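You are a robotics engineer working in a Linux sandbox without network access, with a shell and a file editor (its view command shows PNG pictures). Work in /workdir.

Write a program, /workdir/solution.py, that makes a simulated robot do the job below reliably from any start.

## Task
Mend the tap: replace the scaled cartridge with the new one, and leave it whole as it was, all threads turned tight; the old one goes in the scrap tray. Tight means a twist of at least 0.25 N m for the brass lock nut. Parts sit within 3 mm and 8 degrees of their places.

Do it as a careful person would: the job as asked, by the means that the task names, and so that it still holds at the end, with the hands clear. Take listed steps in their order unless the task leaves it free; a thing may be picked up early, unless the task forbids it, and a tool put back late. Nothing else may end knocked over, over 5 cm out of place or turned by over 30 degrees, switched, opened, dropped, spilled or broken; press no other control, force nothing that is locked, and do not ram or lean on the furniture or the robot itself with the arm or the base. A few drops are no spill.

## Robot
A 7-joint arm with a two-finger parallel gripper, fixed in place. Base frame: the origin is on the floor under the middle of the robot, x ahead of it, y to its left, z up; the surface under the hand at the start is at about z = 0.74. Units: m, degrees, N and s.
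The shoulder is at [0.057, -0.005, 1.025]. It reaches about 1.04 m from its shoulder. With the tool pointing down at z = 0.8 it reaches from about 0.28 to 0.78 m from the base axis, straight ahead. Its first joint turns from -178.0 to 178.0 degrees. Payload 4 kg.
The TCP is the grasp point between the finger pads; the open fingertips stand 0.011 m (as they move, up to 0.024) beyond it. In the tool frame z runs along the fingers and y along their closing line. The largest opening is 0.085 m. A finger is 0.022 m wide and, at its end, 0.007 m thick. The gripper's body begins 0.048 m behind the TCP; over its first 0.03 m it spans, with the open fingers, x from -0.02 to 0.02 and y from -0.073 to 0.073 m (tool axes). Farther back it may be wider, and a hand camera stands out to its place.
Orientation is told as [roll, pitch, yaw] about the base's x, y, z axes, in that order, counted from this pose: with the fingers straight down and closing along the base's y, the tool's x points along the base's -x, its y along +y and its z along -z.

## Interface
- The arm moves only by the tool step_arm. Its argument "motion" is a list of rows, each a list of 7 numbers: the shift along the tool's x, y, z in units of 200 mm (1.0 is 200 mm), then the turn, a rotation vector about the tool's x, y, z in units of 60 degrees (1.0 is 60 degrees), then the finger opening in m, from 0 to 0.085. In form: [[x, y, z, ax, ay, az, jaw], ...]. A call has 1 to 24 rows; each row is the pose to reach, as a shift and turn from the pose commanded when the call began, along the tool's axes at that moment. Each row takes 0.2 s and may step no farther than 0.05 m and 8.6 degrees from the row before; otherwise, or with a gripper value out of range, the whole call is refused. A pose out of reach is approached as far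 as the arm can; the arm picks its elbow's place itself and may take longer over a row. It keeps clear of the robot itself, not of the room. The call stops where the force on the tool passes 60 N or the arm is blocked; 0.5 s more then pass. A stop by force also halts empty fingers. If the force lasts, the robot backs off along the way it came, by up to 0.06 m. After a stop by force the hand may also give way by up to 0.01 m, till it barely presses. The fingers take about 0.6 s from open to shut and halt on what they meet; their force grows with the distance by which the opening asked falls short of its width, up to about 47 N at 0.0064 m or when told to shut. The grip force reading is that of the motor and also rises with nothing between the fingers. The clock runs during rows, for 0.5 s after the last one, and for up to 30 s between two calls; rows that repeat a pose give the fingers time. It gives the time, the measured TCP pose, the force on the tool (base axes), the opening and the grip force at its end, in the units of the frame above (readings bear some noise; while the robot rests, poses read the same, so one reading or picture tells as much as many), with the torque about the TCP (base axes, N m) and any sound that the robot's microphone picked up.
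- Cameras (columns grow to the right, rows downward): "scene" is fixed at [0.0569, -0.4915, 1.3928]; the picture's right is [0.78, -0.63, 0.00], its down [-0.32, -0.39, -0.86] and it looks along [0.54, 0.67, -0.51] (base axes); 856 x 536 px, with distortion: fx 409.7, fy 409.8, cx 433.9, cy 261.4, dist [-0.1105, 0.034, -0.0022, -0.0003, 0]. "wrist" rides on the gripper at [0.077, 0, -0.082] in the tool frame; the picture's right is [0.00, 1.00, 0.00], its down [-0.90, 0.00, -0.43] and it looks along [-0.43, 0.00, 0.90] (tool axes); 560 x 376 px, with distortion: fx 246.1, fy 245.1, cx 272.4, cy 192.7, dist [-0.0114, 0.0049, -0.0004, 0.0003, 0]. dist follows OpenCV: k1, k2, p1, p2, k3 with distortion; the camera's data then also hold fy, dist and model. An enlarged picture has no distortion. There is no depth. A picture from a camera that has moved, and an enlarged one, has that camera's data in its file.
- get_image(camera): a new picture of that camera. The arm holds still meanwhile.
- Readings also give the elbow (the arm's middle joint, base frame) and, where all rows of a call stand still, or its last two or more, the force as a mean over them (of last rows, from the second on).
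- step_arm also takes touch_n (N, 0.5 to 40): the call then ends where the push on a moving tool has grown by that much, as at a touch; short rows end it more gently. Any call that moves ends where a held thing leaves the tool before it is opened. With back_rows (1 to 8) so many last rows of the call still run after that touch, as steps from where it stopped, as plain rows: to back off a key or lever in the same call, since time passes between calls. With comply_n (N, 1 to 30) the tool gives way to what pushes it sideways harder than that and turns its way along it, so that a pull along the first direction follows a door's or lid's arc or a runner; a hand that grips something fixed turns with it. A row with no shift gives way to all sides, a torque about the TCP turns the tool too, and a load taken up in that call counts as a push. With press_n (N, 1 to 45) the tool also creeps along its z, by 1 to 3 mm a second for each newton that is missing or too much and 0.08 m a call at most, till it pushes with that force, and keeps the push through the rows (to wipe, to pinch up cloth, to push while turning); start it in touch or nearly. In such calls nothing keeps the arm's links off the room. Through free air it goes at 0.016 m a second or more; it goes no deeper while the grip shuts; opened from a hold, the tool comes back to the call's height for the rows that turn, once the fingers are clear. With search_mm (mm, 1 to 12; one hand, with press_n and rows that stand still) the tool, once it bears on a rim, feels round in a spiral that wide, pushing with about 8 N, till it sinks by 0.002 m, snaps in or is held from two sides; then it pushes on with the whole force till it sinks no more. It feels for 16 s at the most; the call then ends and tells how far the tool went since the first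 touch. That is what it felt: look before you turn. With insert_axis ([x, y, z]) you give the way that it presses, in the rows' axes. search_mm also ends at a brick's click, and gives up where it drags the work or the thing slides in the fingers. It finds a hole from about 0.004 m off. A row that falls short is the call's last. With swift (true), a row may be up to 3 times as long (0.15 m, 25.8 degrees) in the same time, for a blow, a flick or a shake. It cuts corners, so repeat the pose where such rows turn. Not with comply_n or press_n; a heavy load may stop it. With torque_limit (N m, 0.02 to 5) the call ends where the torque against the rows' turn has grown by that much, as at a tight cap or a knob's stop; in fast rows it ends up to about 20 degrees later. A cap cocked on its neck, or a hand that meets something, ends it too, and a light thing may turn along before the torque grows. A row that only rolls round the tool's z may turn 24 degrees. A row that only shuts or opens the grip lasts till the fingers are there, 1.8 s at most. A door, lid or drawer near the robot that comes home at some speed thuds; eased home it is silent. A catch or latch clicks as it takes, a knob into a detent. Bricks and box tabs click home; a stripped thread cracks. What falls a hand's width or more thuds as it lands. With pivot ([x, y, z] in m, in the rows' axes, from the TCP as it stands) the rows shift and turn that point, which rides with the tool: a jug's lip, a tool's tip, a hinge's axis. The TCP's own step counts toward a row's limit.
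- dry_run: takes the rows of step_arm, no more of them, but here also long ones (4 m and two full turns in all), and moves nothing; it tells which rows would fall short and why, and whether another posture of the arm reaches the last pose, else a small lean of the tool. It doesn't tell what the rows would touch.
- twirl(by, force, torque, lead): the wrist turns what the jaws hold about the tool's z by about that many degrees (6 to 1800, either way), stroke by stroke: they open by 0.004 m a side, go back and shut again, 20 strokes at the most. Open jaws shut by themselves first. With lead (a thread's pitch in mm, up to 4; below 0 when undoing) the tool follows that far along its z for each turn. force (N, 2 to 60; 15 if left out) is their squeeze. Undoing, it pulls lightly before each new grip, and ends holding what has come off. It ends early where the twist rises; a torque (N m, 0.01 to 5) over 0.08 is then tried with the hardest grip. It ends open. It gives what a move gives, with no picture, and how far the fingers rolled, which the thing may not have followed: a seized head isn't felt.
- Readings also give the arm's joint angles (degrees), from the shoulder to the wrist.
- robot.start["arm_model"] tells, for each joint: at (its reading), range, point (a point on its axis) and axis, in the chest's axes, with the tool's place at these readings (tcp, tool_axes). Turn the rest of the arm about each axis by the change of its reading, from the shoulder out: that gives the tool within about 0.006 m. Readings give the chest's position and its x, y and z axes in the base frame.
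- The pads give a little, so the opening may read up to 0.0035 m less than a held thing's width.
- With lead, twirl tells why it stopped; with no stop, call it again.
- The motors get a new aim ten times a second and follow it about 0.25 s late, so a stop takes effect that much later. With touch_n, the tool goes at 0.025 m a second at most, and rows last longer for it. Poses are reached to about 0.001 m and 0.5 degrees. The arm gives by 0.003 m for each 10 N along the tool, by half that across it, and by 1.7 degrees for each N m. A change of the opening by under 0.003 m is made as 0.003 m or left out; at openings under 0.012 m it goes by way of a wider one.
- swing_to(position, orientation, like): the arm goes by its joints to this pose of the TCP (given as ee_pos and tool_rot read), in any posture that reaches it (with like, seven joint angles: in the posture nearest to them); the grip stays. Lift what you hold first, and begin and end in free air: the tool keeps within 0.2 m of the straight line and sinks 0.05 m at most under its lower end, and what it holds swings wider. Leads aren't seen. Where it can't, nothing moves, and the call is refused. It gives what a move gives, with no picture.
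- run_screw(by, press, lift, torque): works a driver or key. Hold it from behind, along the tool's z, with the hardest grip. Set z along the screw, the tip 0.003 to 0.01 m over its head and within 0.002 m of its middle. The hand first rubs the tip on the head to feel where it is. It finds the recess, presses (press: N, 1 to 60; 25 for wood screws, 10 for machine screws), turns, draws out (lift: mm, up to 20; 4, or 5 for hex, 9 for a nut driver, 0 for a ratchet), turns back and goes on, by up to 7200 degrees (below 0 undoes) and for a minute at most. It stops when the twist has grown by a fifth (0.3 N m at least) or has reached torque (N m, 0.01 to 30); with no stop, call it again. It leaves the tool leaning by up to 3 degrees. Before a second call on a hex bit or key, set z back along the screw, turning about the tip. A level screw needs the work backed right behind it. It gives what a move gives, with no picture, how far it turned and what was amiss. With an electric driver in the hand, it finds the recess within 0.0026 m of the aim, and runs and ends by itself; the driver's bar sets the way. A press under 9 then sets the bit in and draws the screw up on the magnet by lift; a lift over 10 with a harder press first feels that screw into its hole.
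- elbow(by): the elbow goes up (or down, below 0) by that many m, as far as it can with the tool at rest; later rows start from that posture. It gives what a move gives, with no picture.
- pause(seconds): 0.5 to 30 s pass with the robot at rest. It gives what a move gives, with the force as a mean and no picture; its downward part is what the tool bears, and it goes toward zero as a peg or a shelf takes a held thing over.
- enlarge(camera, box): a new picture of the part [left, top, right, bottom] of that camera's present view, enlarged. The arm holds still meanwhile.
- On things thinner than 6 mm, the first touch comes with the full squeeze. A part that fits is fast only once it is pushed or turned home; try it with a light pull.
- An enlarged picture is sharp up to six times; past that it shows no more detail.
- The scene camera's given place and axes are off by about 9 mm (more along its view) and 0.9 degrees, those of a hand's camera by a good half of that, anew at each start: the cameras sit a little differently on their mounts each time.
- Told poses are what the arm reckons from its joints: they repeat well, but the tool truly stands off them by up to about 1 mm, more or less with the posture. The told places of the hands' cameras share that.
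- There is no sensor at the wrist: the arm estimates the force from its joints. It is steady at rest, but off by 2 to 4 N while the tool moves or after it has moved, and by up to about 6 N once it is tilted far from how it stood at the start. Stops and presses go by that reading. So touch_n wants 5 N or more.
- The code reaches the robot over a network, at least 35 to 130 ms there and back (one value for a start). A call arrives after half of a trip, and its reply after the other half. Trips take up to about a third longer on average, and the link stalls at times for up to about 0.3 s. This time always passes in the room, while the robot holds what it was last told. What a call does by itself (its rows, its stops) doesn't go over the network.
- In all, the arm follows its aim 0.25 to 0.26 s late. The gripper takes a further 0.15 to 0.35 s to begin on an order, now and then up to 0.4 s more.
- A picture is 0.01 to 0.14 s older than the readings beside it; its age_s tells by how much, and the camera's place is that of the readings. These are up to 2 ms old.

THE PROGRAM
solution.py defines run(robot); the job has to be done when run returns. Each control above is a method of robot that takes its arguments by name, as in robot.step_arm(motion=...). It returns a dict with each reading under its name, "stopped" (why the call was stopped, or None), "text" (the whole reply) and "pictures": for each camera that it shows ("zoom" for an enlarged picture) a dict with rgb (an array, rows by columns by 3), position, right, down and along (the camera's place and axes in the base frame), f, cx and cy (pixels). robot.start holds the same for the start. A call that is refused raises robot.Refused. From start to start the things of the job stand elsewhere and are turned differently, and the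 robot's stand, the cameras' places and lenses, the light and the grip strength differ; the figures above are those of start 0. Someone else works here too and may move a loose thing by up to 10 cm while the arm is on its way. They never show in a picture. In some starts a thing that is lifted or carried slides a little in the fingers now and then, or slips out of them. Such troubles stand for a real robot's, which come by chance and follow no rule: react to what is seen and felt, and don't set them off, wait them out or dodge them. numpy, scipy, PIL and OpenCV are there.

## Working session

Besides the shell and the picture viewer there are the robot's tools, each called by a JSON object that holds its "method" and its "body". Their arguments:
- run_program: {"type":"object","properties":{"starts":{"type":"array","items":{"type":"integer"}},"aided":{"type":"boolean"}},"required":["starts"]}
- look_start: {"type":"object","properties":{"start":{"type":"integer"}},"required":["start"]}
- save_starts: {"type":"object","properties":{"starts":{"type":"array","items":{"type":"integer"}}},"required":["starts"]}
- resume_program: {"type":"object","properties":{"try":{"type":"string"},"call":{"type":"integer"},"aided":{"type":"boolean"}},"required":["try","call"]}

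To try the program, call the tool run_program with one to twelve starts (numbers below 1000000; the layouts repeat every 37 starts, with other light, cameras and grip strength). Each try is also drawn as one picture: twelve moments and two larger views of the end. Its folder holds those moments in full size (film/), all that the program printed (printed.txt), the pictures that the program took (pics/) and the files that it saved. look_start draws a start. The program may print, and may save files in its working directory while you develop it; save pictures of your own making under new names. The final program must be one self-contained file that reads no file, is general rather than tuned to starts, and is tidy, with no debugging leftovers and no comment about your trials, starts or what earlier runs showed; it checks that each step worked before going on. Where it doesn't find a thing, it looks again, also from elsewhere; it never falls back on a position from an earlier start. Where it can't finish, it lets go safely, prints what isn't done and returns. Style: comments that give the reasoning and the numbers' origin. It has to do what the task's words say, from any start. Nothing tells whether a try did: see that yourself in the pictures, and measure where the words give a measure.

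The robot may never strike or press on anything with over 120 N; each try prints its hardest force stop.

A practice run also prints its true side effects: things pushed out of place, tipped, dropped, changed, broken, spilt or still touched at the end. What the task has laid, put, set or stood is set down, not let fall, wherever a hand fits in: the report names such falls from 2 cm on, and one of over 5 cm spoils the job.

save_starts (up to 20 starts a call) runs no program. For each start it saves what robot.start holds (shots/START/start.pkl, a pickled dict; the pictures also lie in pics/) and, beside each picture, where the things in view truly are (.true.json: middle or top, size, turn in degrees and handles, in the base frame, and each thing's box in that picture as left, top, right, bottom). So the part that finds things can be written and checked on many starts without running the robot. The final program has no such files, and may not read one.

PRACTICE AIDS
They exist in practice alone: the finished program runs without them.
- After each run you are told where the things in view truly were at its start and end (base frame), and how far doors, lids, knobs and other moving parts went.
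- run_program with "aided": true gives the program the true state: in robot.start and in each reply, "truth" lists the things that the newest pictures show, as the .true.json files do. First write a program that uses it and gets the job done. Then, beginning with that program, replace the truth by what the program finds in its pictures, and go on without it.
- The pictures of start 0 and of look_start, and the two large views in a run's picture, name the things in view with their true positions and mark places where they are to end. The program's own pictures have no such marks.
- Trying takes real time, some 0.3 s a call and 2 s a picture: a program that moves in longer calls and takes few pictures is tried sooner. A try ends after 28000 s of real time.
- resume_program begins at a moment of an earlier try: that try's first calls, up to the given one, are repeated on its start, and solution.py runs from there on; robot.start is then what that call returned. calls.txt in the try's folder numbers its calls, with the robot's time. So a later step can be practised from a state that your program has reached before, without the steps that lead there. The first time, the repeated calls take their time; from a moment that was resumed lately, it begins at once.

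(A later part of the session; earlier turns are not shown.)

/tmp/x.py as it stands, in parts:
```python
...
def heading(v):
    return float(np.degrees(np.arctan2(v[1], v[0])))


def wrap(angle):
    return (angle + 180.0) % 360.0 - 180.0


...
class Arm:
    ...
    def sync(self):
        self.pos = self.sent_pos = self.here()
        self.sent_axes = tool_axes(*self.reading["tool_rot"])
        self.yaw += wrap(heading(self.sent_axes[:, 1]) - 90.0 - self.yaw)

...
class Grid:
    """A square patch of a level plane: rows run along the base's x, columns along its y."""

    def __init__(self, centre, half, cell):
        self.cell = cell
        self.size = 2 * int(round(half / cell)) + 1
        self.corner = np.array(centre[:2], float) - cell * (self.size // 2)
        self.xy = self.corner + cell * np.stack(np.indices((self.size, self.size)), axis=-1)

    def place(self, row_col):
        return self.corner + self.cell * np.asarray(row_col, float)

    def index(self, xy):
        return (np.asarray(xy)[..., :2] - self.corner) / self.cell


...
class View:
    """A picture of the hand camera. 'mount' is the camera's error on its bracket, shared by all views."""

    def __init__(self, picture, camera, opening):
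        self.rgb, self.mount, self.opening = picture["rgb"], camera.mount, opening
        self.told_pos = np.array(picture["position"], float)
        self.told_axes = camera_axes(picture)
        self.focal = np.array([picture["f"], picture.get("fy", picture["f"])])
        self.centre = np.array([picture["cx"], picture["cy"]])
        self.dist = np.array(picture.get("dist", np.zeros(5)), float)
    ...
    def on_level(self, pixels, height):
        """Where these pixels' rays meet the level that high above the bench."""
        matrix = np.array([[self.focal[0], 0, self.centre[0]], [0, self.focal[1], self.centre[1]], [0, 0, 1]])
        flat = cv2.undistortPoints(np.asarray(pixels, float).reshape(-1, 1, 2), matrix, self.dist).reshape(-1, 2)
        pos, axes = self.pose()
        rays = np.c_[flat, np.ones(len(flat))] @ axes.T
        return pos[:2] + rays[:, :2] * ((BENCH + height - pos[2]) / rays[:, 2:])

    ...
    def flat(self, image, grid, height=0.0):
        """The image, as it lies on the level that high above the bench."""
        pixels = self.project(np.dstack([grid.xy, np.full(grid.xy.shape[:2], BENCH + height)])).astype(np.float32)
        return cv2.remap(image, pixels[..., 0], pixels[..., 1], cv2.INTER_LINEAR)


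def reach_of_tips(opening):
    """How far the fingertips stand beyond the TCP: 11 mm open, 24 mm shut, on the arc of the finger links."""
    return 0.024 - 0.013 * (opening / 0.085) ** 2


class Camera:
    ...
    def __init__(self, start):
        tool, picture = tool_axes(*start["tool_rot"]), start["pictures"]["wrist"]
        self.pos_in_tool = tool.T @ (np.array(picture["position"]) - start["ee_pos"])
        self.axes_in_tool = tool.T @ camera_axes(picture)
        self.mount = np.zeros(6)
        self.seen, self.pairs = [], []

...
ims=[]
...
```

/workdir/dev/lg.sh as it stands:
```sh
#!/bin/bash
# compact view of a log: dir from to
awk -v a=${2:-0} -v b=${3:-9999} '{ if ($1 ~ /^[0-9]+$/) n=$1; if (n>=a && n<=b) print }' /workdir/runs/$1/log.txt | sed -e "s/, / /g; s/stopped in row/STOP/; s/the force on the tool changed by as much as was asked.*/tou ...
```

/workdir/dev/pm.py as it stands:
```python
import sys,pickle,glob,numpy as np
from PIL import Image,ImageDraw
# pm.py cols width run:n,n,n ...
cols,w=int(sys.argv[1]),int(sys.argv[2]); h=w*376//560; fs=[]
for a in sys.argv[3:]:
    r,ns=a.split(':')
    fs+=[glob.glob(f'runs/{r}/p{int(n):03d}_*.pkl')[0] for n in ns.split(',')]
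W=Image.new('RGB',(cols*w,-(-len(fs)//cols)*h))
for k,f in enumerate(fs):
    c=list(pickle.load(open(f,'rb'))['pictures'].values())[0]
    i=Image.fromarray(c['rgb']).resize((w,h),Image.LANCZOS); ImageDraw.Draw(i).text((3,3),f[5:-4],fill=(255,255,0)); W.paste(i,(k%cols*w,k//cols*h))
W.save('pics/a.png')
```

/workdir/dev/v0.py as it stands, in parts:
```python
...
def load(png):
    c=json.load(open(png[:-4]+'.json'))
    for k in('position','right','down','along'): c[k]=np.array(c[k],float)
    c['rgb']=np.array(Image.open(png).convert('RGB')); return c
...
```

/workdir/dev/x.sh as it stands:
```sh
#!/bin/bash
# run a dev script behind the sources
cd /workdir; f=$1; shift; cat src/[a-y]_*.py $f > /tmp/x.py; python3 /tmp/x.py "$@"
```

View /workdir/start0/pics/000_scene.png

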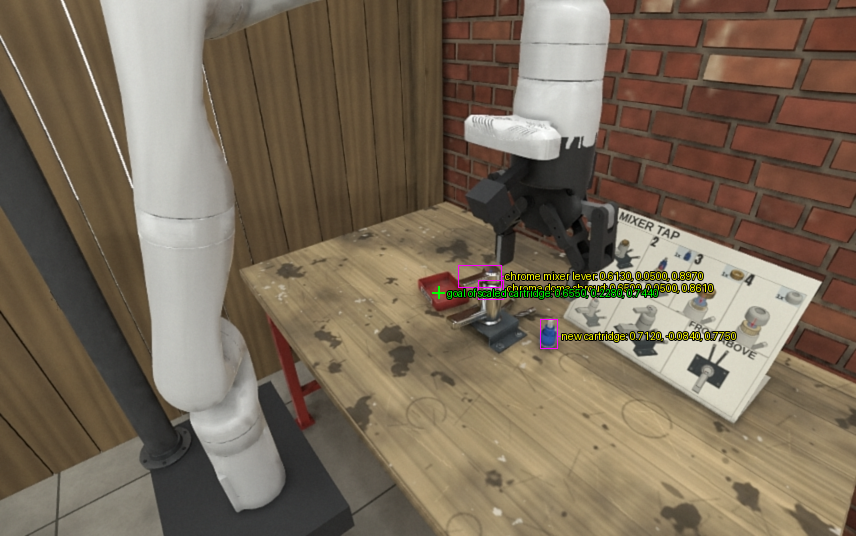

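View /workdir/pics/a.png

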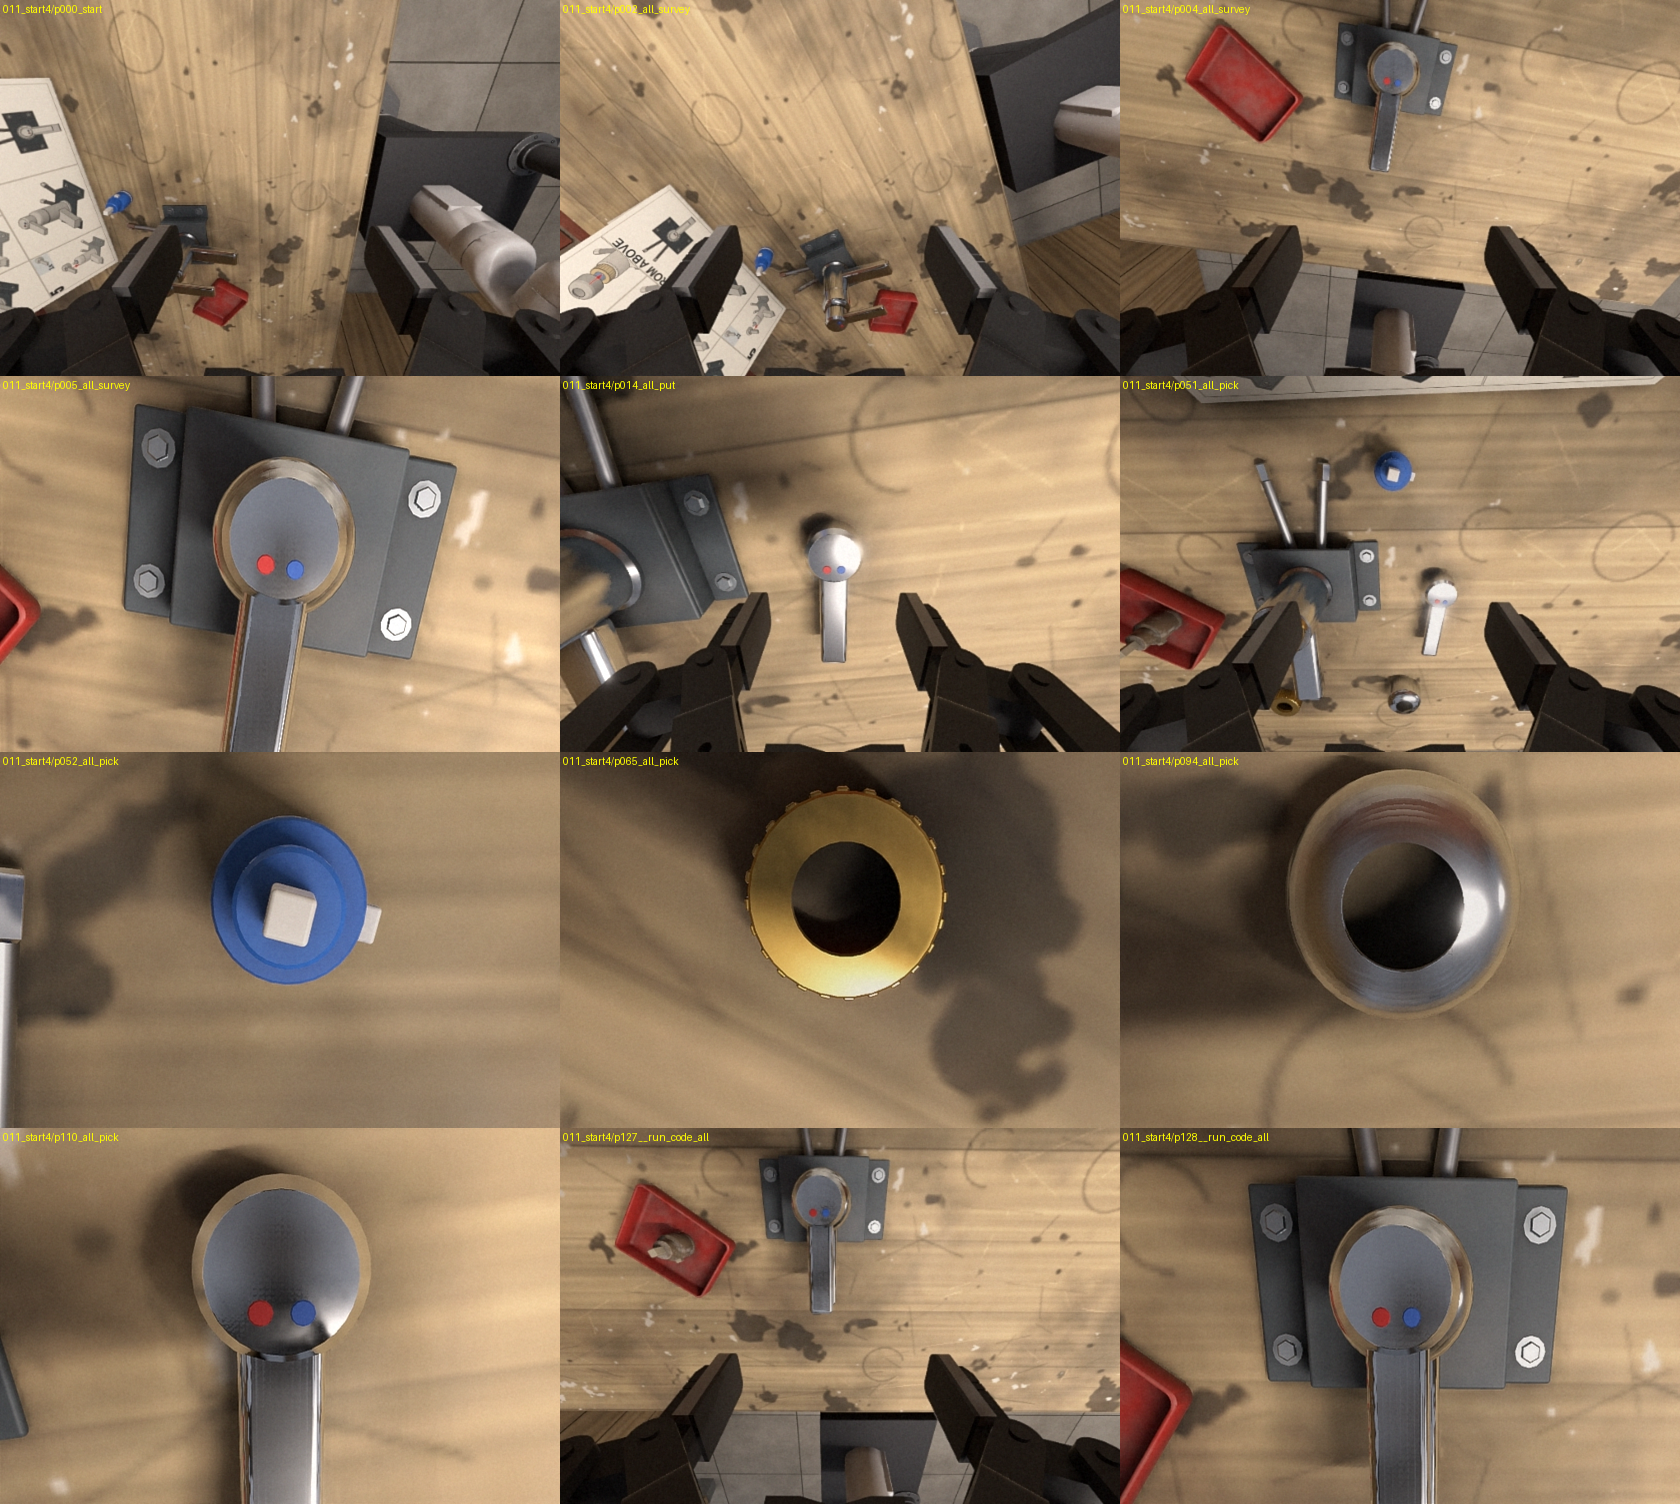

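```bash
cd /workdir; dev/lg.sh 011_start24 0 14 260; cat > /tmp/s.py <<'E'
import pickle,glob,json
out=[]
for s in range(37):
    st=pickle.load(open(f'shots/{s}/start.pkl','rb'))
    T={}
    for f in glob.glob(f'shots/{s}/pics/*.true.json'):
        for t in json.load(open(f))['things']: T[t['name']]=t
    base=np.array(st["arm_model"]["point"][0][:2]) + st["chest position"][:2]
    def pol(p): d=np.array(p[:2])-base; return np.linalg.norm(d),heading(d)
    sh=T.get('chrome dome shroud'); 
    if not sh: out.append(f'{s}:-'); continue
    r,b=pol(sh['centre']); r0,b0=pol(st['ee_pos'])
    out.append(f"{s}: r{r:.3f} b{b:.0f} fr{wrap(sh['yaw']-90-180-b):.0f} | r0 {r0:.2f} db{wrap(b0-b):.0f} z{st['ee_pos'][2]-.74:.2f} psi{st['joint angles'][6]+180:.0f} sh{st['chest position'][2]:.3f}")
print('\n'.join(out)); print(st['arm_model']); print(T.keys())
E
dev/x.sh /tmp/s.py
```

```text
1 survey t2.3 n7 [501.4 88.0 380.0] [0 0 -78.7] F [0.13 -2.13 -0.31] Tz 0.03 op 85.1 0 q7 72  
3 survey t4.8 n9 [679.7 -0.7 329.6] [-0.3 0 180.0] F [-0.2 -1.47 0.33] Tz 0.07 op 85.1 0 q7 -5  
6 pull t7.5 n7 [749.7 -0.5 164.3] [0.1 -0.1 -180.0] F [0.6 -0.9 -1.4] Tz -0.03 op 64.3 0 q7 -7  
7 pull t9.5 n2 [749.9 0.3 165.3] [-0.1 0 -180.0] F [1.24 -0.18 -0.99] Tz -0.09 op 41.9 43 q7 -7  
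8 pull t11.5 n7 [750.1 0.3 165.3] [-0.2 -1.4 -179.9] F [11.6 0.2 -14.5] Tz -0.04 op 41.9 42 q7 -6  
  T mixer lever [0.713 0 0.897] -90.0 tilt 0 [0.881 0.913]
10 put t13.4 n10 [619.2 -78.5 195.1] [0.1 0.2 171.0] F [-1.2 -2.6 0.2] Tz 0.08 op 0 34 q7 -18  ['heard: pop' 'STOP 4: the held thing left the tool; the commanded pose is now the measured one']
  T mixer lever [0.712 -0.003 0.898] -85.0 tilt 1 [0.881 0.915]
12 put t19.0 n24 [575.0 -104.0 89.0] [0.1 0.2 171.0] F [0.7 -1.5 1.1] Tz 0.07 op 0 35 q7 -21 {'touch_n': 6} 
13 put t23.0 n16 [547.8 -118.9 24.0] [0.1 0.1 171.0] F [0 -1.7 0.7] Tz 0.11 op 0 34 q7 -24 {'touch_n': 6} ['STOP 16: touch
14 put t24.5 n4 [545.0 -121.1 100.3] [-0.4 -0.1 171.1] F [0.2 -1.7 -0.2] Tz 0.02 op 62.7 0 q7 -19  
  T mixer lever [0.712 -0.003 0.898] -85.0 tilt 1 [0.881 0.915]
0: r0.592 b5 fr-5 | r0 0.41 db-45 z0.42 psi44 sh1.025
1: r0.599 b10 fr-10 | r0 0.43 db-33 z0.35 psi33 sh1.025
2: r0.543 b5 fr-5 | r0 0.36 db-33 z0.43 psi33 sh1.025
3: r0.592 b5 fr-5 | r0 0.41 db34 z0.39 psi320 sh1.025
4: r0.557 b-81 fr-9 | r0 0.40 db-38 z0.40 psi123 sh1.025
5: r0.598 b10 fr-10 | r0 0.37 db-18 z0.33 psi49 sh1.025
6: r0.540 b0 fr-0 | r0 0.40 db8 z0.37 psi331 sh1.025
7: r0.542 b-5 fr5 | r0 0.33 db-42 z0.40 psi47 sh1.025
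8: r0.592 b5 fr-5 | r0 0.32 db14 z0.45 psi341 sh1.025
9: r0.590 b0 fr0 | r0 0.32 db-19 z0.46 psi20 sh1.025
10: r0.540 b-0 fr0 | r0 0.32 db19 z0.45 psi341 sh1.025
11: r0.657 b13 fr-13 | r0 0.32 db-1 z0.44 psi319 sh1.025
12: r0.540 b0 fr0 | r0 0.39 db56 z0.37 psi304 sh1.025
13: r0.542 b5 fr-5 | r0 0.32 db-38 z0.45 psi34 sh1.025
14: r0.540 b-0 fr0 | r0 0.32 db-16 z0.42 psi17 sh1.025
15: r0.592 b5 fr-5 | r0 0.40 db-5 z0.38 psi321 sh1.025
16: r0.648 b9 fr-9 | r0 0.40 db4 z0.39 psi327 sh1.025
17: r0.549 b10 fr-10 | r0 0.41 db-48 z0.38 psi44 sh1.025
18: r0.543 b-5 fr5 | r0 0.32 db-9 z0.45 psi15 sh1.025
19: r0.640 b0 fr-0 | r0 0.41 db44 z0.42 psi317 sh1.025
20: r0.598 b10 fr-10 | r0 0.32 db-1 z0.42 psi321 sh1.025
21: r0.550 b-91 fr1 | r0 0.38 db-10 z0.40 psi106 sh1.025
22: r0.598 b10 fr-10 | r0 0.32 db-4 z0.42 psi323 sh1.025
23: r0.576 b-20 fr20 | r0 0.39 db-4 z0.40 psi30 sh1.025
24: r0.690 b0 fr0 | r0 0.32 db11 z0.45 psi319 sh1.025
25: r0.560 b16 fr-16 | r0 0.32 db-17 z0.39 psi320 sh1.025
26: r0.590 b0 fr-0 | r0 0.48 db22 z0.36 psi326 sh1.025
27: r0.542 b-5 fr5 | r0 0.32 db-21 z0.42 psi27 sh1.025
28: r0.592 b-5 fr5 | r0 0.34 db-49 z0.43 psi56 sh1.025
29: r0.592 b-5 fr5 | r0 0.32 db5 z0.39 psi320 sh1.025
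30: r0.549 b10 fr-10 | r0 0.32 db-5 z0.41 psi322 sh1.025
31: r0.542 b-5 fr5 | r0 0.40 db1 z0.39 psi41 sh1.025
32: r0.640 b0 fr-0 | r0 0.34 db51 z0.41 psi309 sh1.025
33: r0.609 b14 fr-14 | r0 0.40 db-28 z0.36 psi22 sh1.025
34: r0.590 b0 fr-0 | r0 0.32 db-13 z0.45 psi14 sh1.025
35: r0.590 b-0 fr0 | r0 0.41 db-33 z0.44 psi38 sh1.025
36: r0.543 b-5 fr5 | r0 0.49 db22 z0.37 psi328 sh1.025
{'at': [-8.1, 30.19, -46.19, 63.68, 21.31, 94.05, 147.71], 'range': [[-175.0, 175.0], [-126.0, 126.0], [-175.0, 175.0], [2.0, 145.0], [-175.0, 175.0], [-117.0, 117.0], [-175.0, 175.0]], 'point': [[0.06, 0.0, -0.1284], [0.0592, -0.0053, 0.0], [0.1631, -0.0265, 0.1818], [0.2645, -0.0365, 0.366], [0.4369, 0.0796, 0.3832], [0.5261, 0.1363, 0.3907], [0.526, 0.1365, 0.2232]], 'axis': [[0.0, 0.0, 1.0], [0.1409, 0.99, 0.0], [-0.4978, 0.0708, -0.8644], [-0.52, 0.7732, 0.3629], [-0.8429, -0.5334, -0.0712], [-0.5348, 0.845, 0.0005], [-0.0002, -0.0007, 1.0]], 'slides': [False, False, False, False, False, False, False], 'tcp': [0.526, 0.1366, 0.0812], 'tool_axes': [[-1.0, -0.0006, -0.0002], [-0.0006, 1.0, 0.0007], [0.0002, 0.0007, -1.0]]}
dict_keys(['new cartridge', 'chrome dome shroud', 'chrome mixer lever', 'scrap tray'])
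```

```bash
cd /workdir; ls runs/012_start6/*.pkl runs/011_start6/*.pkl | xargs -n1 basename | tr '\n' ' '; python3 dev/pm.py 4 420 011_start13:9,18,35,44,54,56,62,69,91,98,107,114 011_start6:9,11,14,127
```

```text
p000_start.pkl p002_all_survey.pkl p004_all_survey.pkl p005_all_survey.pkl p009_pull_in_hand.pkl p011_put_in_hand.pkl p014_all_put.pkl p018_pull_in_hand.pkl p020_put_in_hand.pkl p023_all_put.pkl p035_pull_in_hand.pkl p037_put_in_hand.pkl p040_all_put.pkl p044_pull_in_hand.pkl p046_put_in_hand.pkl p049_all_put.pkl p051_all_pick.pkl p052_all_pick.pkl p054_pick_in_hand.pkl p056_insert_in_hand.pkl p058_insert_in_hand.pkl p060_insert_in_hand.pkl p062_insert_in_hand.pkl p064_all_pick.pkl p065_all_pick.pkl p067_pick_in_hand.pkl p069_insert_in_hand.pkl p071_insert_in_hand.pkl p074_screw_in_hand.pkl p078_screw_in_hand.pkl p082_screw_in_hand.pkl p088_screw_in_hand.pkl p093_screw_in_hand.pkl p097_screw_in_hand.pkl p099_all_pick.pkl p100_all_pick.pkl p102_pick_in_hand.pkl p104_insert_in_hand.pkl p106_insert_in_hand.pkl p110_insert_in_hand.pkl p113_insert_in_hand.pkl p115_all_pick.pkl p116_all_pick.pkl p118_pick_in_hand.pkl p120_insert_in_hand.pkl p125_insert_in_hand.pkl p129_insert_in_hand.pkl p132_insert_in_hand.pkl p134__run_code_all.pkl p135__run_code_all.pkl p002__run_code_t.pkl p004__run_code_t.pkl p006__run_code_t.pkl p008__run_code_t.pkl p010__run_code_t.pkl p012__run_code_t.pkl p014__run_code_t.pkl p016__run_code_t.pkl p018__run_code_t.pkl p020__run_code_t.pkl p022__run_code_t.pkl p024__run_code_t.pkl p026__run_code_t.pkl p030__run_code_t.pkl p032__run_code_t.pkl p034__run_code_t.pkl p038__run_code_t.pkl p040__run_code_t.pkl p042__run_code_t.pkl p046__run_code_t.pkl Traceback (most recent call last):
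  File "/workdir/dev/pm.py", line 7, in <module>
    fs+=[glob.glob(f'runs/{r}/p{int(n):03d}_*.pkl')[0] for n in ns.split(',')]
         ~~~~~~~~~~~~~~~~~~~~~~~~~~~~~~~~~~~~~~~~~~^^^
IndexError: list index out of range
```

```bash
cd /workdir; python3 dev/pm.py 4 420 011_start4:9,18,35,44,54,56,62,69,91,98,107,114 011_start6:9,116 012_start6:4,30 && echo ok
```

```text
ok
```

View /workdir/pics/a.png

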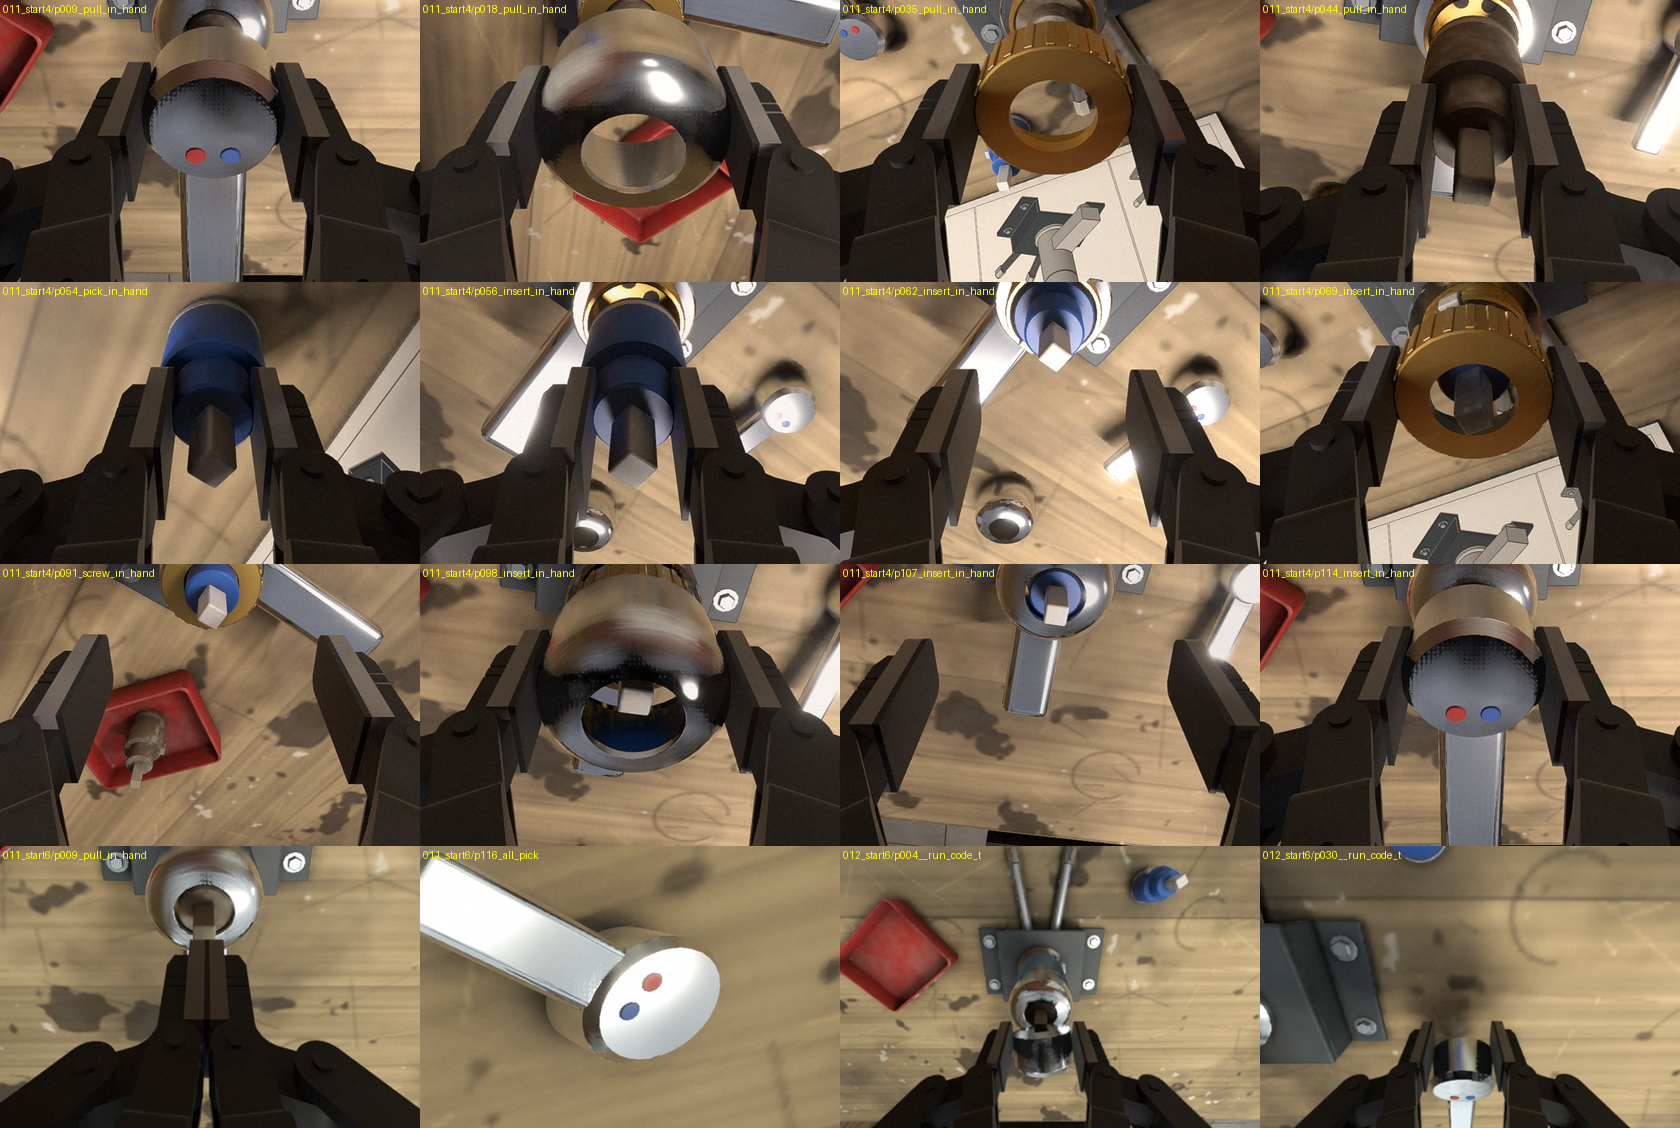

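```bash
cd /workdir; cp -r src src_old; cat > src/a_head.py <<'E'
import itertools

import cv2
import numpy as np
from scipy.optimize import least_squares
from scipy.spatial import ConvexHull
from scipy.spatial.transform import Rotation

BENCH = 0.74
UP = np.array([0.0, 0.0, 1.0])
MM = 0.001


# ---------------------------------------------------------------------------------------------------- geometry

def unit(angle):
    """Level unit vector at this heading (degrees)."""
    return np.array([np.cos(np.radians(angle)), np.sin(np.radians(angle))])


def heading(v):
    return float(np.degrees(np.arctan2(v[1], v[0])))


def wrap(angle, period=360.0):
    return (angle + period / 2) % period - period / 2


def at(xy, height):
    """The point that high above the bench."""
    return np.array([xy[0], xy[1], BENCH + height])


def frame(pos=(0, 0, 0), yaw=0.0, pitch=0.0, roll=0.0):
    """A pose as a 4 x 4 matrix. A tool's frame has z up the fingers and x away from the camera, so that its
    angles are those that the robot tells; a part's frame sits in the middle of its foot, with x to its arm or lug."""
    pose = np.eye(4)
    pose[:3, :3] = Rotation.from_euler("xyz", [roll, pitch, yaw], degrees=True).as_matrix()
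    pose[:3, 3] = pos
    return pose


def moved(pose, points):
    return np.asarray(points, float) @ pose[:3, :3].T + pose[:3, 3]


def shifted(pose, by):
    return frame(by) @ pose


def tilt_of(pose):
    return float(np.degrees(np.arccos(np.clip(pose[2, 2], -1, 1))))


def drum(*profile, sides=32):
    """Corners of a turned solid, from (radius, height) pairs."""
    angles = np.linspace(0, 2 * np.pi, sides, endpoint=False)
    return np.concatenate([np.c_[r * np.cos(angles), r * np.sin(angles), np.full(sides, z)] for r, z in profile])


def block(xs, ys, zs):
    return np.array(list(itertools.product(xs, ys, zs)), float)


class Shape:
    """A thing made of convex solids, with flat rings (x, y, z, radius, facing up or down) drawn on it. Given in mm."""

    def __init__(self, solids, rings=(), spacing=1.5):
        self.corners = np.concatenate(solids) * MM
        self.planes, edges = [], []
        for corners in solids:
            hull = ConvexHull(corners)
            self.planes.append(np.unique(np.round(hull.equations, 5), axis=0) * [1, 1, 1, MM])
            for face, others in enumerate(hull.neighbors):
                for k, other in enumerate(others):
                    left, right = hull.equations[[face, other], :3]
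                    if other > face and left @ right < 0.9999:
                        edges.append((*corners[np.delete(hull.simplices[face], k)], left, right, left @ right < 0.87))
        for x, y, z, radius, facing in rings:
            ring = drum((radius, z), sides=32 if radius > 6 else 12) + [x, y, 0]
            edges += [(a, b, facing * UP, facing * UP, True) for a, b in zip(ring, np.roll(ring, 1, axis=0))]
        samples = []
        for a, b, left, right, sharp in edges:
            length = np.linalg.norm(b - a)
            count = max(1, round(length / spacing))
            samples += [np.r_[(a + (b - a) * (i + 0.5) / count) * MM, (b - a) / length, left, right, sharp, length / count]
                        for i in range(count)]
        self.samples = np.array(samples)

    def outline(self, pose, eye):
        """Points on the creases and contours seen from the eye, their directions, and the mm that each stands for."""
        eye = moved(np.linalg.inv(pose), eye)
        rays = eye - self.samples[:, :3]
        left, right = (rays * self.samples[:, 6:9]).sum(axis=1) > 0, (rays * self.samples[:, 9:12]).sum(axis=1) > 0
        seen = self.samples[(left != right) | (left & (self.samples[:, 12] > 0))]
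        for planes in self.planes:
            # A ray is blocked if it is inside all of a solid's planes at once; 0.5 mm keeps a solid off its own edges.
            near = seen[:, :3] @ planes[:, :3].T + planes[:, 3] + 0.5 * MM
            far = planes[:, :3] @ eye + planes[:, 3] + 0.5 * MM
            cross = near / (near - far + 1e-12)
            enters = np.where(far < near, cross, 0.0).max(axis=1)
            leaves = np.where(far >= near, cross, 1.0).min(axis=1)
            seen = seen[enters >= leaves]
        return moved(pose, seen[:, :3]), seen[:, 3:6] @ pose[:3, :3].T, seen[:, 13]

    def gap(self, pose, points):
        """How far each point stays off the thing, at least."""
        local = moved(np.linalg.inv(pose), points)
        return np.min([(local @ planes[:, :3].T + planes[:, 3]).max(axis=-1) for planes in self.planes], axis=0)


E
cat > src/c_view.py <<'E'
# ---------------------------------------------------------------------------------------------------- pictures

class Grid:
    """A square patch of a level plane: rows run along the base's x, columns along its y."""

    def __init__(self, centre, half, cell):
        self.cell = cell
        self.size = 2 * int(round(half / cell)) + 1
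        self.corner = np.array(centre[:2], float) - cell * (self.size // 2)
        self.xy = self.place(np.stack(np.indices((self.size, self.size)), axis=-1))

    def place(self, row_col):
        return self.corner + self.cell * np.asarray(row_col, float)

    def blobs(self, mask, least):
        """The places of the cells of each patch of at least that many square mm, the largest first."""
        count, labels, stats, _ = cv2.connectedComponentsWithStats(mask.astype(np.uint8))
        areas = stats[:, cv2.CC_STAT_AREA] * (self.cell / MM) ** 2
        return [self.xy[labels == k] for k in np.argsort(-areas) if k > 0 and areas[k] >= least]


def reach_of_tips(opening):
    """How far the fingertips stand beyond the TCP: 11 mm open, 24 mm shut, on the arc of the finger links."""
    return 0.024 - 0.013 * (opening / 0.085) ** 2


def tool_frame(reading):
    roll, pitch, yaw = reading["tool_rot"]
    return frame(reading["ee_pos"], yaw, pitch, roll)


def camera_frame(picture):
    pose = frame(picture["position"])
    pose[:3, :3] = Rotation.from_matrix(np.column_stack([picture[k] for k in ("right", "down", "along")])).as_matrix()
    return pose


class View:
    """A picture of the hand camera."""

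    def __init__(self, picture, camera, opening):
        self.rgb, self.camera, self.opening = picture["rgb"], camera, opening
        self.told = camera_frame(picture)
        self.tool = self.told @ np.linalg.inv(camera.in_tool)
        self.focal = np.array([picture["f"], picture.get("fy", picture["f"])])
        self.centre = np.array([picture["cx"], picture["cy"]])
        self.dist = np.array(picture.get("dist", np.zeros(5)), float)
        self.found_edges = None

    def pose(self):
        return self.told @ self.camera.error

    def eye(self):
        return self.pose()[:3, 3]

    def project(self, points):
        pose = self.pose()
        local = (np.asarray(points, float) - pose[:3, 3]) @ pose[:3, :3]
        depth = np.maximum(local[..., 2], 1e-3)
        x, y = np.clip(local[..., 0] / depth, -3, 3), np.clip(local[..., 1] / depth, -3, 3)
        k1, k2, p1, p2, k3 = self.dist
        r2 = x * x + y * y
        gain = 1 + r2 * (k1 + r2 * (k2 + r2 * k3))
        bent = np.stack([x * gain + 2 * p1 * x * y + p2 * (r2 + 2 * x * x),
                         y * gain + 2 * p2 * x * y + p1 * (r2 + 2 * y * y)], axis=-1)
        return self.centre + self.focal * bent

    def on_level(self, pixels, height=0.0):
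        """Where these pixels' rays meet the level that high above the bench."""
        matrix = np.array([[self.focal[0], 0, self.centre[0]], [0, self.focal[1], self.centre[1]], [0, 0, 1]])
        flat = cv2.undistortPoints(np.asarray(pixels, float).reshape(-1, 1, 2), matrix, self.dist).reshape(-1, 2)
        pose = self.pose()
        rays = np.c_[flat, np.ones(len(flat))] @ pose[:3, :3].T
        return pose[:2, 3] + rays[:, :2] * ((BENCH + height - pose[2, 3]) / rays[:, 2:])

    def flat(self, image, grid, height=0.0):
        """The image, as it lies on the level that high above the bench."""
        pixels = self.project(np.dstack([grid.xy, np.full(grid.xy.shape[:2], BENCH + height)])).astype(np.float32)
        return cv2.remap(image, pixels[..., 0], pixels[..., 1], cv2.INTER_LINEAR)

    def clear(self, spare=0.007):
        """Mask of the pixels that the hand does not hide, from boxes round its pads, knuckles and palm."""
        mask = np.ones(self.rgb.shape[:2], np.uint8)
        pad, tip, wide = self.opening / 2, reach_of_tips(self.opening) + spare, 0.011 + spare
        for side in (1, -1):
            for x, ys, zs in ((wide, (pad - spare, pad + 0.018 + spare), (-tip, 0.025)),
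                              (wide + 0.009, (pad + 0.002 - 2 * spare, 0.08), (0.008, 0.05)), (0.027, (0.0, 0.08), (0.04, 0.06))):
                corners = moved(self.tool, block((-x, x), side * np.array(ys), zs))
                cv2.fillConvexPoly(mask, cv2.convexHull(self.project(corners).astype(np.int32)), 0)
        return mask

    def edges(self):
        """Per pixel a complex number: its size (0 to 1) tells of a crisp edge, its angle is twice that of the edge's
        normal. Stains, grain and shadows are soft, so the slope at 3 px is taken off the slope at 1 px."""
        if self.found_edges is None:
            tone, slopes = np.sqrt(self.rgb.astype(np.float32) + 8), []
            for sigma in (1.0, 3.0):
                soft = cv2.GaussianBlur(tone, (0, 0), sigma)
                slopes.append(((cv2.Sobel(soft, -1, 1, 0) + 1j * cv2.Sobel(soft, -1, 0, 1)) ** 2).sum(axis=2))
            fine, coarse = np.sqrt(np.abs(slopes))
            crisp, clear = np.maximum(fine - coarse, 0), self.clear(0.002)
            size = crisp / (crisp + 1.5 * np.median(fine) + 0.05) * clear
            self.found_edges = (size * slopes[0] / (fine ** 2 + 1e-9)).astype(np.complex64), clear, crisp
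        return self.found_edges


class Camera:
    """The hand camera sits a little off its told place. Only with the right error do all views agree about the
    bench's stains and grain, so the error is solved for from matched points."""

    def __init__(self, start):
        self.in_tool = np.linalg.inv(tool_frame(start)) @ camera_frame(start["pictures"]["wrist"])
        self.error = np.eye(4)
        self.seen, self.pairs = [], []

    def add(self, view):
        eye = view.eye()
        grid = Grid(eye, min(0.5, 1.3 * (eye[2] - BENCH)), 0.0012)
        grey = cv2.cvtColor(view.flat(view.rgb, grid), cv2.COLOR_RGB2GRAY)
        mask = cv2.erode(view.flat(view.clear(), grid), np.ones((15, 15), np.uint8))
        keys, words = cv2.SIFT_create(1500, contrastThreshold=0.012).detectAndCompute(grey, mask)
        if len(keys) < 10:
            return
        # OpenCV's SIFT tells places a quarter pixel too far down and right.
        spots = grid.place(np.array([k.pt[::-1] for k in keys]) - 0.25)
        pixels = view.project(np.c_[spots, np.full(len(spots), BENCH)])
        for other, other_pixels, other_words in self.seen:
            near = np.linalg.norm(spots[:, None] - other.on_level(other_pixels)[None], axis=2) < 0.05
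            found = cv2.BFMatcher().knnMatch(words, other_words, k=2, mask=near.astype(np.uint8))
            good = np.array([(m[0].queryIdx, m[0].trainIdx) for m in found
                             if len(m) == 2 and m[0].distance < 0.7 * m[1].distance])
            if len(good) >= 8:
                self.pairs.append((view, pixels[good[:, 0]], other, other_pixels[good[:, 1]]))
        self.seen.append((view, pixels, words))

    def solve(self):
        """Matches are good to about 0.8 mm; the told place to about 6 mm and 0.6 degrees."""
        def misfit(error):
            self.error = frame(error[:3] * 0.006, *error[3:] * 0.6)
            return np.concatenate([(a.on_level(pa) - b.on_level(pb)).ravel() / 0.0008 for a, pa, b, pb in self.pairs] + [error])

        error = np.zeros(6)
        for loss, scale in (("soft_l1", 2.0), ("cauchy", 1.0)):
            error = least_squares(misfit, error, loss=loss, f_scale=scale).x
        misfit(error)


E
cat > src/d_fit.py <<'E'
# ---------------------------------------------------------------------------------------------------- fitting shapes

def sample(image, pixels):
    pixels = pixels.astype(np.float32).reshape(len(pixels), -1, 2)
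    if np.iscomplexobj(image):
        return sample(image.real, pixels) + 1j * sample(image.imag, pixels)
    return cv2.remap(np.ascontiguousarray(image), pixels[..., 0], pixels[..., 1], cv2.INTER_LINEAR)


def drawn(view, shape, pose):
    """The shape's outline in a view, where the hand doesn't hide it: points, pixels, normals and lengths in mm."""
    points, ways, lengths = shape.outline(pose, view.eye())
    pixels = view.project(points)
    along = view.project(points + ways * MM) - pixels
    size = np.linalg.norm(along, axis=1) + 1e-9
    lengths = lengths * size * np.linalg.norm(points - view.eye(), axis=1) / (view.focal[0] * MM)
    keep = sample(view.edges()[1], pixels)[:, 0] > 0
    return points[keep], pixels[keep], ((along[:, 1] - 1j * along[:, 0]) / size)[keep], lengths[keep]


def across(view, pixels, normals, offsets):
    """How well the picture's edges agree with the outline, at these offsets (px) along its normals."""
    spots = pixels[:, None] + offsets[None, :, None] * np.stack([normals.real, normals.imag], axis=1)[:, None]
    found = sample(view.edges()[0], spots) * np.conj(normals ** 2)[:, None]
    return np.maximum(found.real - np.abs(found.imag), 0), spots


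def scan(view, shape, poses, reach, cell=0.0016):
    """Slides each pose over the level square within reach; gives the best place for each, the best first."""
    blur = cell * view.focal[0] / np.linalg.norm(poses[0][:3, 3] - view.eye())
    edges = view.edges()[0]
    soft = np.pad(cv2.GaussianBlur(edges.real.copy(), (0, 0), 0.7 * blur) + 1j * cv2.GaussianBlur(edges.imag.copy(), (0, 0), 0.7 * blur), 1)
    shifts = Grid((0, 0), reach, cell).xy.reshape(-1, 2).astype(np.float32)
    found = []
    for pose in poses:
        points, pixels, normals, lengths = drawn(view, shape, pose)
        if len(points) < 20:
            continue
        some = slice(None, None, 1 + len(points) // 130)
        points, pixels, weights = points[some], pixels[some], (np.conj(normals ** 2) * lengths)[some] * some.step
        # Each point slides at its own rate, which keeps the perspective right.
        rates = np.stack([view.project(points + step) - view.project(points - step) for step in np.eye(3)[:2] * 0.01], axis=-1)
        spots = (pixels[..., None].astype(np.float32) + 1.5 + (rates / 0.02).astype(np.float32) @ shifts.T).astype(np.int32)
        scores = (weights.astype(np.complex64) @ soft[spots[:, 1].clip(0, len(soft) - 1), spots[:, 0].clip(0, soft.shape[1] - 1)]).real
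        found.append((scores.max() / np.sqrt(lengths.sum()), shifted(pose, np.r_[shifts[scores.argmax()], 0])))
    return [pose for _, pose in sorted(found, key=lambda f: -f[0])]


def refine(views, shape, pose, free, axes=np.eye(3), reaches=(4, 3, 2, 1.2, 0.8, 0.6)):
    """Pulls the outline onto the nearest edges, sought within a shrinking reach (mm). 'free' numbers the motions
    allowed: 0 to 2 are shifts along the axes, 3 to 5 turns about them."""
    for reach in reaches:
        rows, gaps = [], []
        for view in views:
            points, pixels, normals, lengths = drawn(view, shape, pose)
            if len(points) < 10:
                continue
            scale = MM * view.focal[0] / np.linalg.norm(pose[:3, 3] - view.eye())
            offsets = np.linspace(-1, 1, 25) * max(reach * scale, 2.0)
            agree, spots = across(view, pixels, normals, offsets)
            best = (agree * np.sqrt(sample(view.edges()[2], spots)) * np.exp(-(offsets / offsets[-1]) ** 2)).argmax(axis=1)
            weight = np.sqrt(lengths) * agree[np.arange(len(best)), best] / scale
            motions = [a * MM for a in axes.T] + [np.cross(a, points - pose[:3, 3]) * np.radians(1) for a in axes.T]
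            rates = [((view.project(points + motions[k]) - pixels) @ [1, 1j] * np.conj(normals)).real for k in free]
            rows.append(np.column_stack(rates) * weight[:, None])
            gaps.append(offsets[best] * weight)
        if not rows:
            break
        rows, gaps, step = np.concatenate(rows), np.concatenate(gaps), np.zeros(6)
        for _ in range(3):
            trust = rows / (1 + ((gaps - rows @ step[free]) / (0.4 * reach)) ** 2)[:, None]
            step[free] = np.linalg.solve(trust.T @ rows + 0.02 * np.eye(len(free)), trust.T @ gaps)
        pose = shifted(pose, axes @ step[:3] * MM)
        pose[:3, :3] = Rotation.from_rotvec(axes @ step[3:], degrees=True).as_matrix() @ pose[:3, :3]
    return pose


def match(views, shape, pose):
    """The share of the outline that lies within 0.4 mm of an edge, and the outline's length in mm."""
    hit = whole = 0.0
    for view in views:
        _, pixels, normals, lengths = drawn(view, shape, pose)
        if len(pixels):
            scale = MM * view.focal[0] / np.linalg.norm(pose[:3, 3] - view.eye())
            hit += lengths @ across(view, pixels, normals, np.linspace(-1, 1, 5) * max(0.4 * scale, 0.7))[0].max(axis=1)
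            whole += lengths.sum()
    return hit / max(whole, 60.0), whole


def best_fit(views, shape, poses, reach, free, cell=0.0016, tries=6):
    """The pose that explains most edges, with its matched share. A share of 0.15 is what chance gives."""
    best = (-np.inf, 0.0, None)
    for pose in scan(views[-1], shape, poses, reach, cell)[:tries]:
        pose = refine(views, shape, pose, free)
        share, length = match(views, shape, pose)
        best = max(best, ((share - 0.15) * length, share, pose), key=lambda b: b[0])
    return best[2], best[1]


E
cat > dev/lib.py <<'E'

import pickle,glob,time,sys
from PIL import Image,ImageDraw
def load(f): return pickle.load(open(f,'rb'))
class Run:
    def __init__(s,name,cal=(2,4)):
        s.name=name; d=s.raw(0); st=dict(d['reading'],pictures=d['pictures']); s.start=st
        s.cam=Camera(st)
        for n in (0,)+tuple(cal): s.cam.add(s.view(n))
        s.cam.solve()
    def raw(s,n): return load(glob.glob(f'runs/{s.name}/p{n:03d}_*.pkl')[0])
    def nums(s,tag): return sorted(int(f.split('/p')[-1][:3]) for f in glob.glob(f'runs/{s.name}/p*{tag}*.pkl'))
    def view(s,n):
        d=s.raw(n); p=d['pictures']; v=View(p.get('zoom') or p['wrist'],s.cam,d['reading']['opening']); v.truth={t['name']:t for t in d['truth'] or []}; v.zoom='zoom' in p; v.n=n; v.reading=d['reading']; return v
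def overlay(view,items,k=1,text=''):
    im=Image.fromarray(view.rgb).resize((560*k,376*k),Image.LANCZOS); d=ImageDraw.Draw(im)
    for shape,pose in items:
        if pose is None: continue
        for u,v in (drawn(view,shape,pose)[1]+.5)*k: d.point((u,v),fill=(0,255,0)); d.point((u+1,v),fill=(0,255,0))
    d.text((3,3),text,fill=(255,255,0)); return im
def sheet(ims,cols,w=560,out='pics/a.png'):
    h=w*ims[0].size[1]//ims[0].size[0]; W=Image.new('RGB',(cols*w,-(-len(ims)//cols)*h))
    for k,i in enumerate(ims): W.paste(i.resize((w,h),Image.LANCZOS),(k%cols*w,k//cols*h))
    W.save(out)
def ang(p): return np.round(Rotation.from_matrix(p[:3,:3]).as_euler('xyz',degrees=True),1)
def mm(p): return np.round((p[:3,3]-[0,0,BENCH])*1000,1)
np.set_printoptions(suppress=True,linewidth=200)
E
mv src/b_arm.py src_old/b_arm2.py
cat > dev/x.sh <<'E'
#!/bin/bash
cd /workdir; f=$1; shift; cat src/[a-y]_*.py dev/lib.py $f > /tmp/x.py; python3 /tmp/x.py "$@"
E
cat > dev/shapes0.py <<'E'
def lever_shape(p):
    h1,h2,r2,hd,w,z0,z1,t,L,dx,dy=p
    hub=drum((21,0),(21,h1),(r2,h2))
    arm=np.array([[x,y,z-k] for x,z in((12,z0),(L,z1)) for y in(-w,w) for k in(0,t)])
    return Shape([hub,arm],[(dx,dy,hd,2.7,1),(dx,-dy,hd,2.7,1)])
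def shroud_shape(p):
    R,h1,r2,h2,r3,h3,rh,hh=p
    return Shape([drum((R,0),(R,h1),((R+r2)/2+0.5,(h1+h2)/2),(r2,h2),((r2+r3)/2+.6,(h2+h3)/2+.6),(r3,h3))],[])
def nut_shape(p):
    R,h,rh=p
    return Shape([drum((R,0),(R,h))],[(0,0,h,rh,1)])
def cart_shape(p):
    R,h,rn,hn,s,hs,lx,lw,l0,l1=p
    return Shape([drum((R,0),(R,h)),drum((rn,h),(rn,hn)),block((-s,s),(-s,s),(hn,hs)),block((R-1,lx),(-lw,lw),(l0,l1))])
P0=dict(lever=[21,26,18.5,27.5,9.5,22,31,8,96,8,4.8],shroud=[27.5,14,24,25,13.5,32,13.5,32],nut=[23.5,17,12.5],new=[17.5,37,12,53,5,71,20.5,4,27,35])
P0['old']=P0['new']
MK=dict(lever=lever_shape,shroud=shroud_shape,nut=nut_shape,new=cart_shape,old=cart_shape)
KEY=dict(lever='lever',shroud='shroud',nut='nut',old='scaled',new='new cart')
def truth_pose(v,name):
    t=[t for n,t in v.truth.items() if KEY[name] in n]
    if not t: return None
    t=t[0]
    if t['tilt']>1: return None
    d=t['yaw']-90; off={'lever':0.0372,'old':0.0015,'new':0.0015}.get(name,0)
    return frame(np.r_[np.array(t['centre'][:2])-off*unit(d),t['foot_top_z'][0]],d)
E
cat dev/shapes0.py - > /tmp/s.py <<'E'
R=Run('011_start4'); ims=[]
for n,name in((110,'lever'),(9,'lever'),(14,'lever'),(94,'shroud'),(18,'shroud'),(65,'nut'),(35,'nut'),(52,'new'),(54,'new')):
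    v=R.view(n); S=MK[name](P0[name]); T=truth_pose(v,name); t=time.time()
    if T is None: print(n,'none'); continue
    p=refine([v],S,T,[0,1,5] if name not in('nut','shroud') else [0,1]); print(n,name,mm(p)-mm(T),ang(p)-ang(T),match([v],S,p),time.time()-t)
    ims.append(overlay(v,[(S,p)]))
sheet(ims,3)
E
dev/x.sh /tmp/s.py
```

```text
110 lever [-1.7 -1.   0. ] [ 0.   0.  -1.8] (np.float64(0.5996031437753507), np.float64(370.28977067452496)) 0.06994795799255371
9 lever [-2.2 -0.7  0. ] [ 0.   0.  -2.1] (np.float64(0.42900259084018644), np.float64(138.15189244715694)) 0.06622457504272461
14 lever [-0.9 -2.   0. ] [0.  0.  0.1] (np.float64(0.4001582774111414), np.float64(400.2202789891558)) 0.07228755950927734
94 shroud [-1.2 -0.7  0. ] [0. 0. 0.] (np.float64(0.4257993106656271), np.float64(190.3816253071043)) 0.041031837463378906
18 shroud [-0.8  1.7  0. ] [0. 0. 0.] (np.float64(0.4835398102124802), np.float64(82.23971833645189)) 0.04248690605163574
65 nut [-1.4 -1.8  0. ] [0. 0. 0.] (np.float64(0.629192997788969), np.float64(247.71238751238397)) 0.04747295379638672
35 nut [ 1.8 -1.3  0. ] [0. 0. 0.] (np.float64(0.5196052041583502), np.float64(213.67609085610695)) 0.051294803619384766
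52 new [-2.6 -0.5  0. ] [ 0.  0. -1.] (np.float64(0.6582500618055872), np.float64(340.3186968568955)) 0.07079410552978516
54 new [ 0.9 -3.1  0. ] [0.  0.  5.7] (np.float64(0.3724925417331157), np.float64(220.2008524089995)) 0.06317877769470215
```

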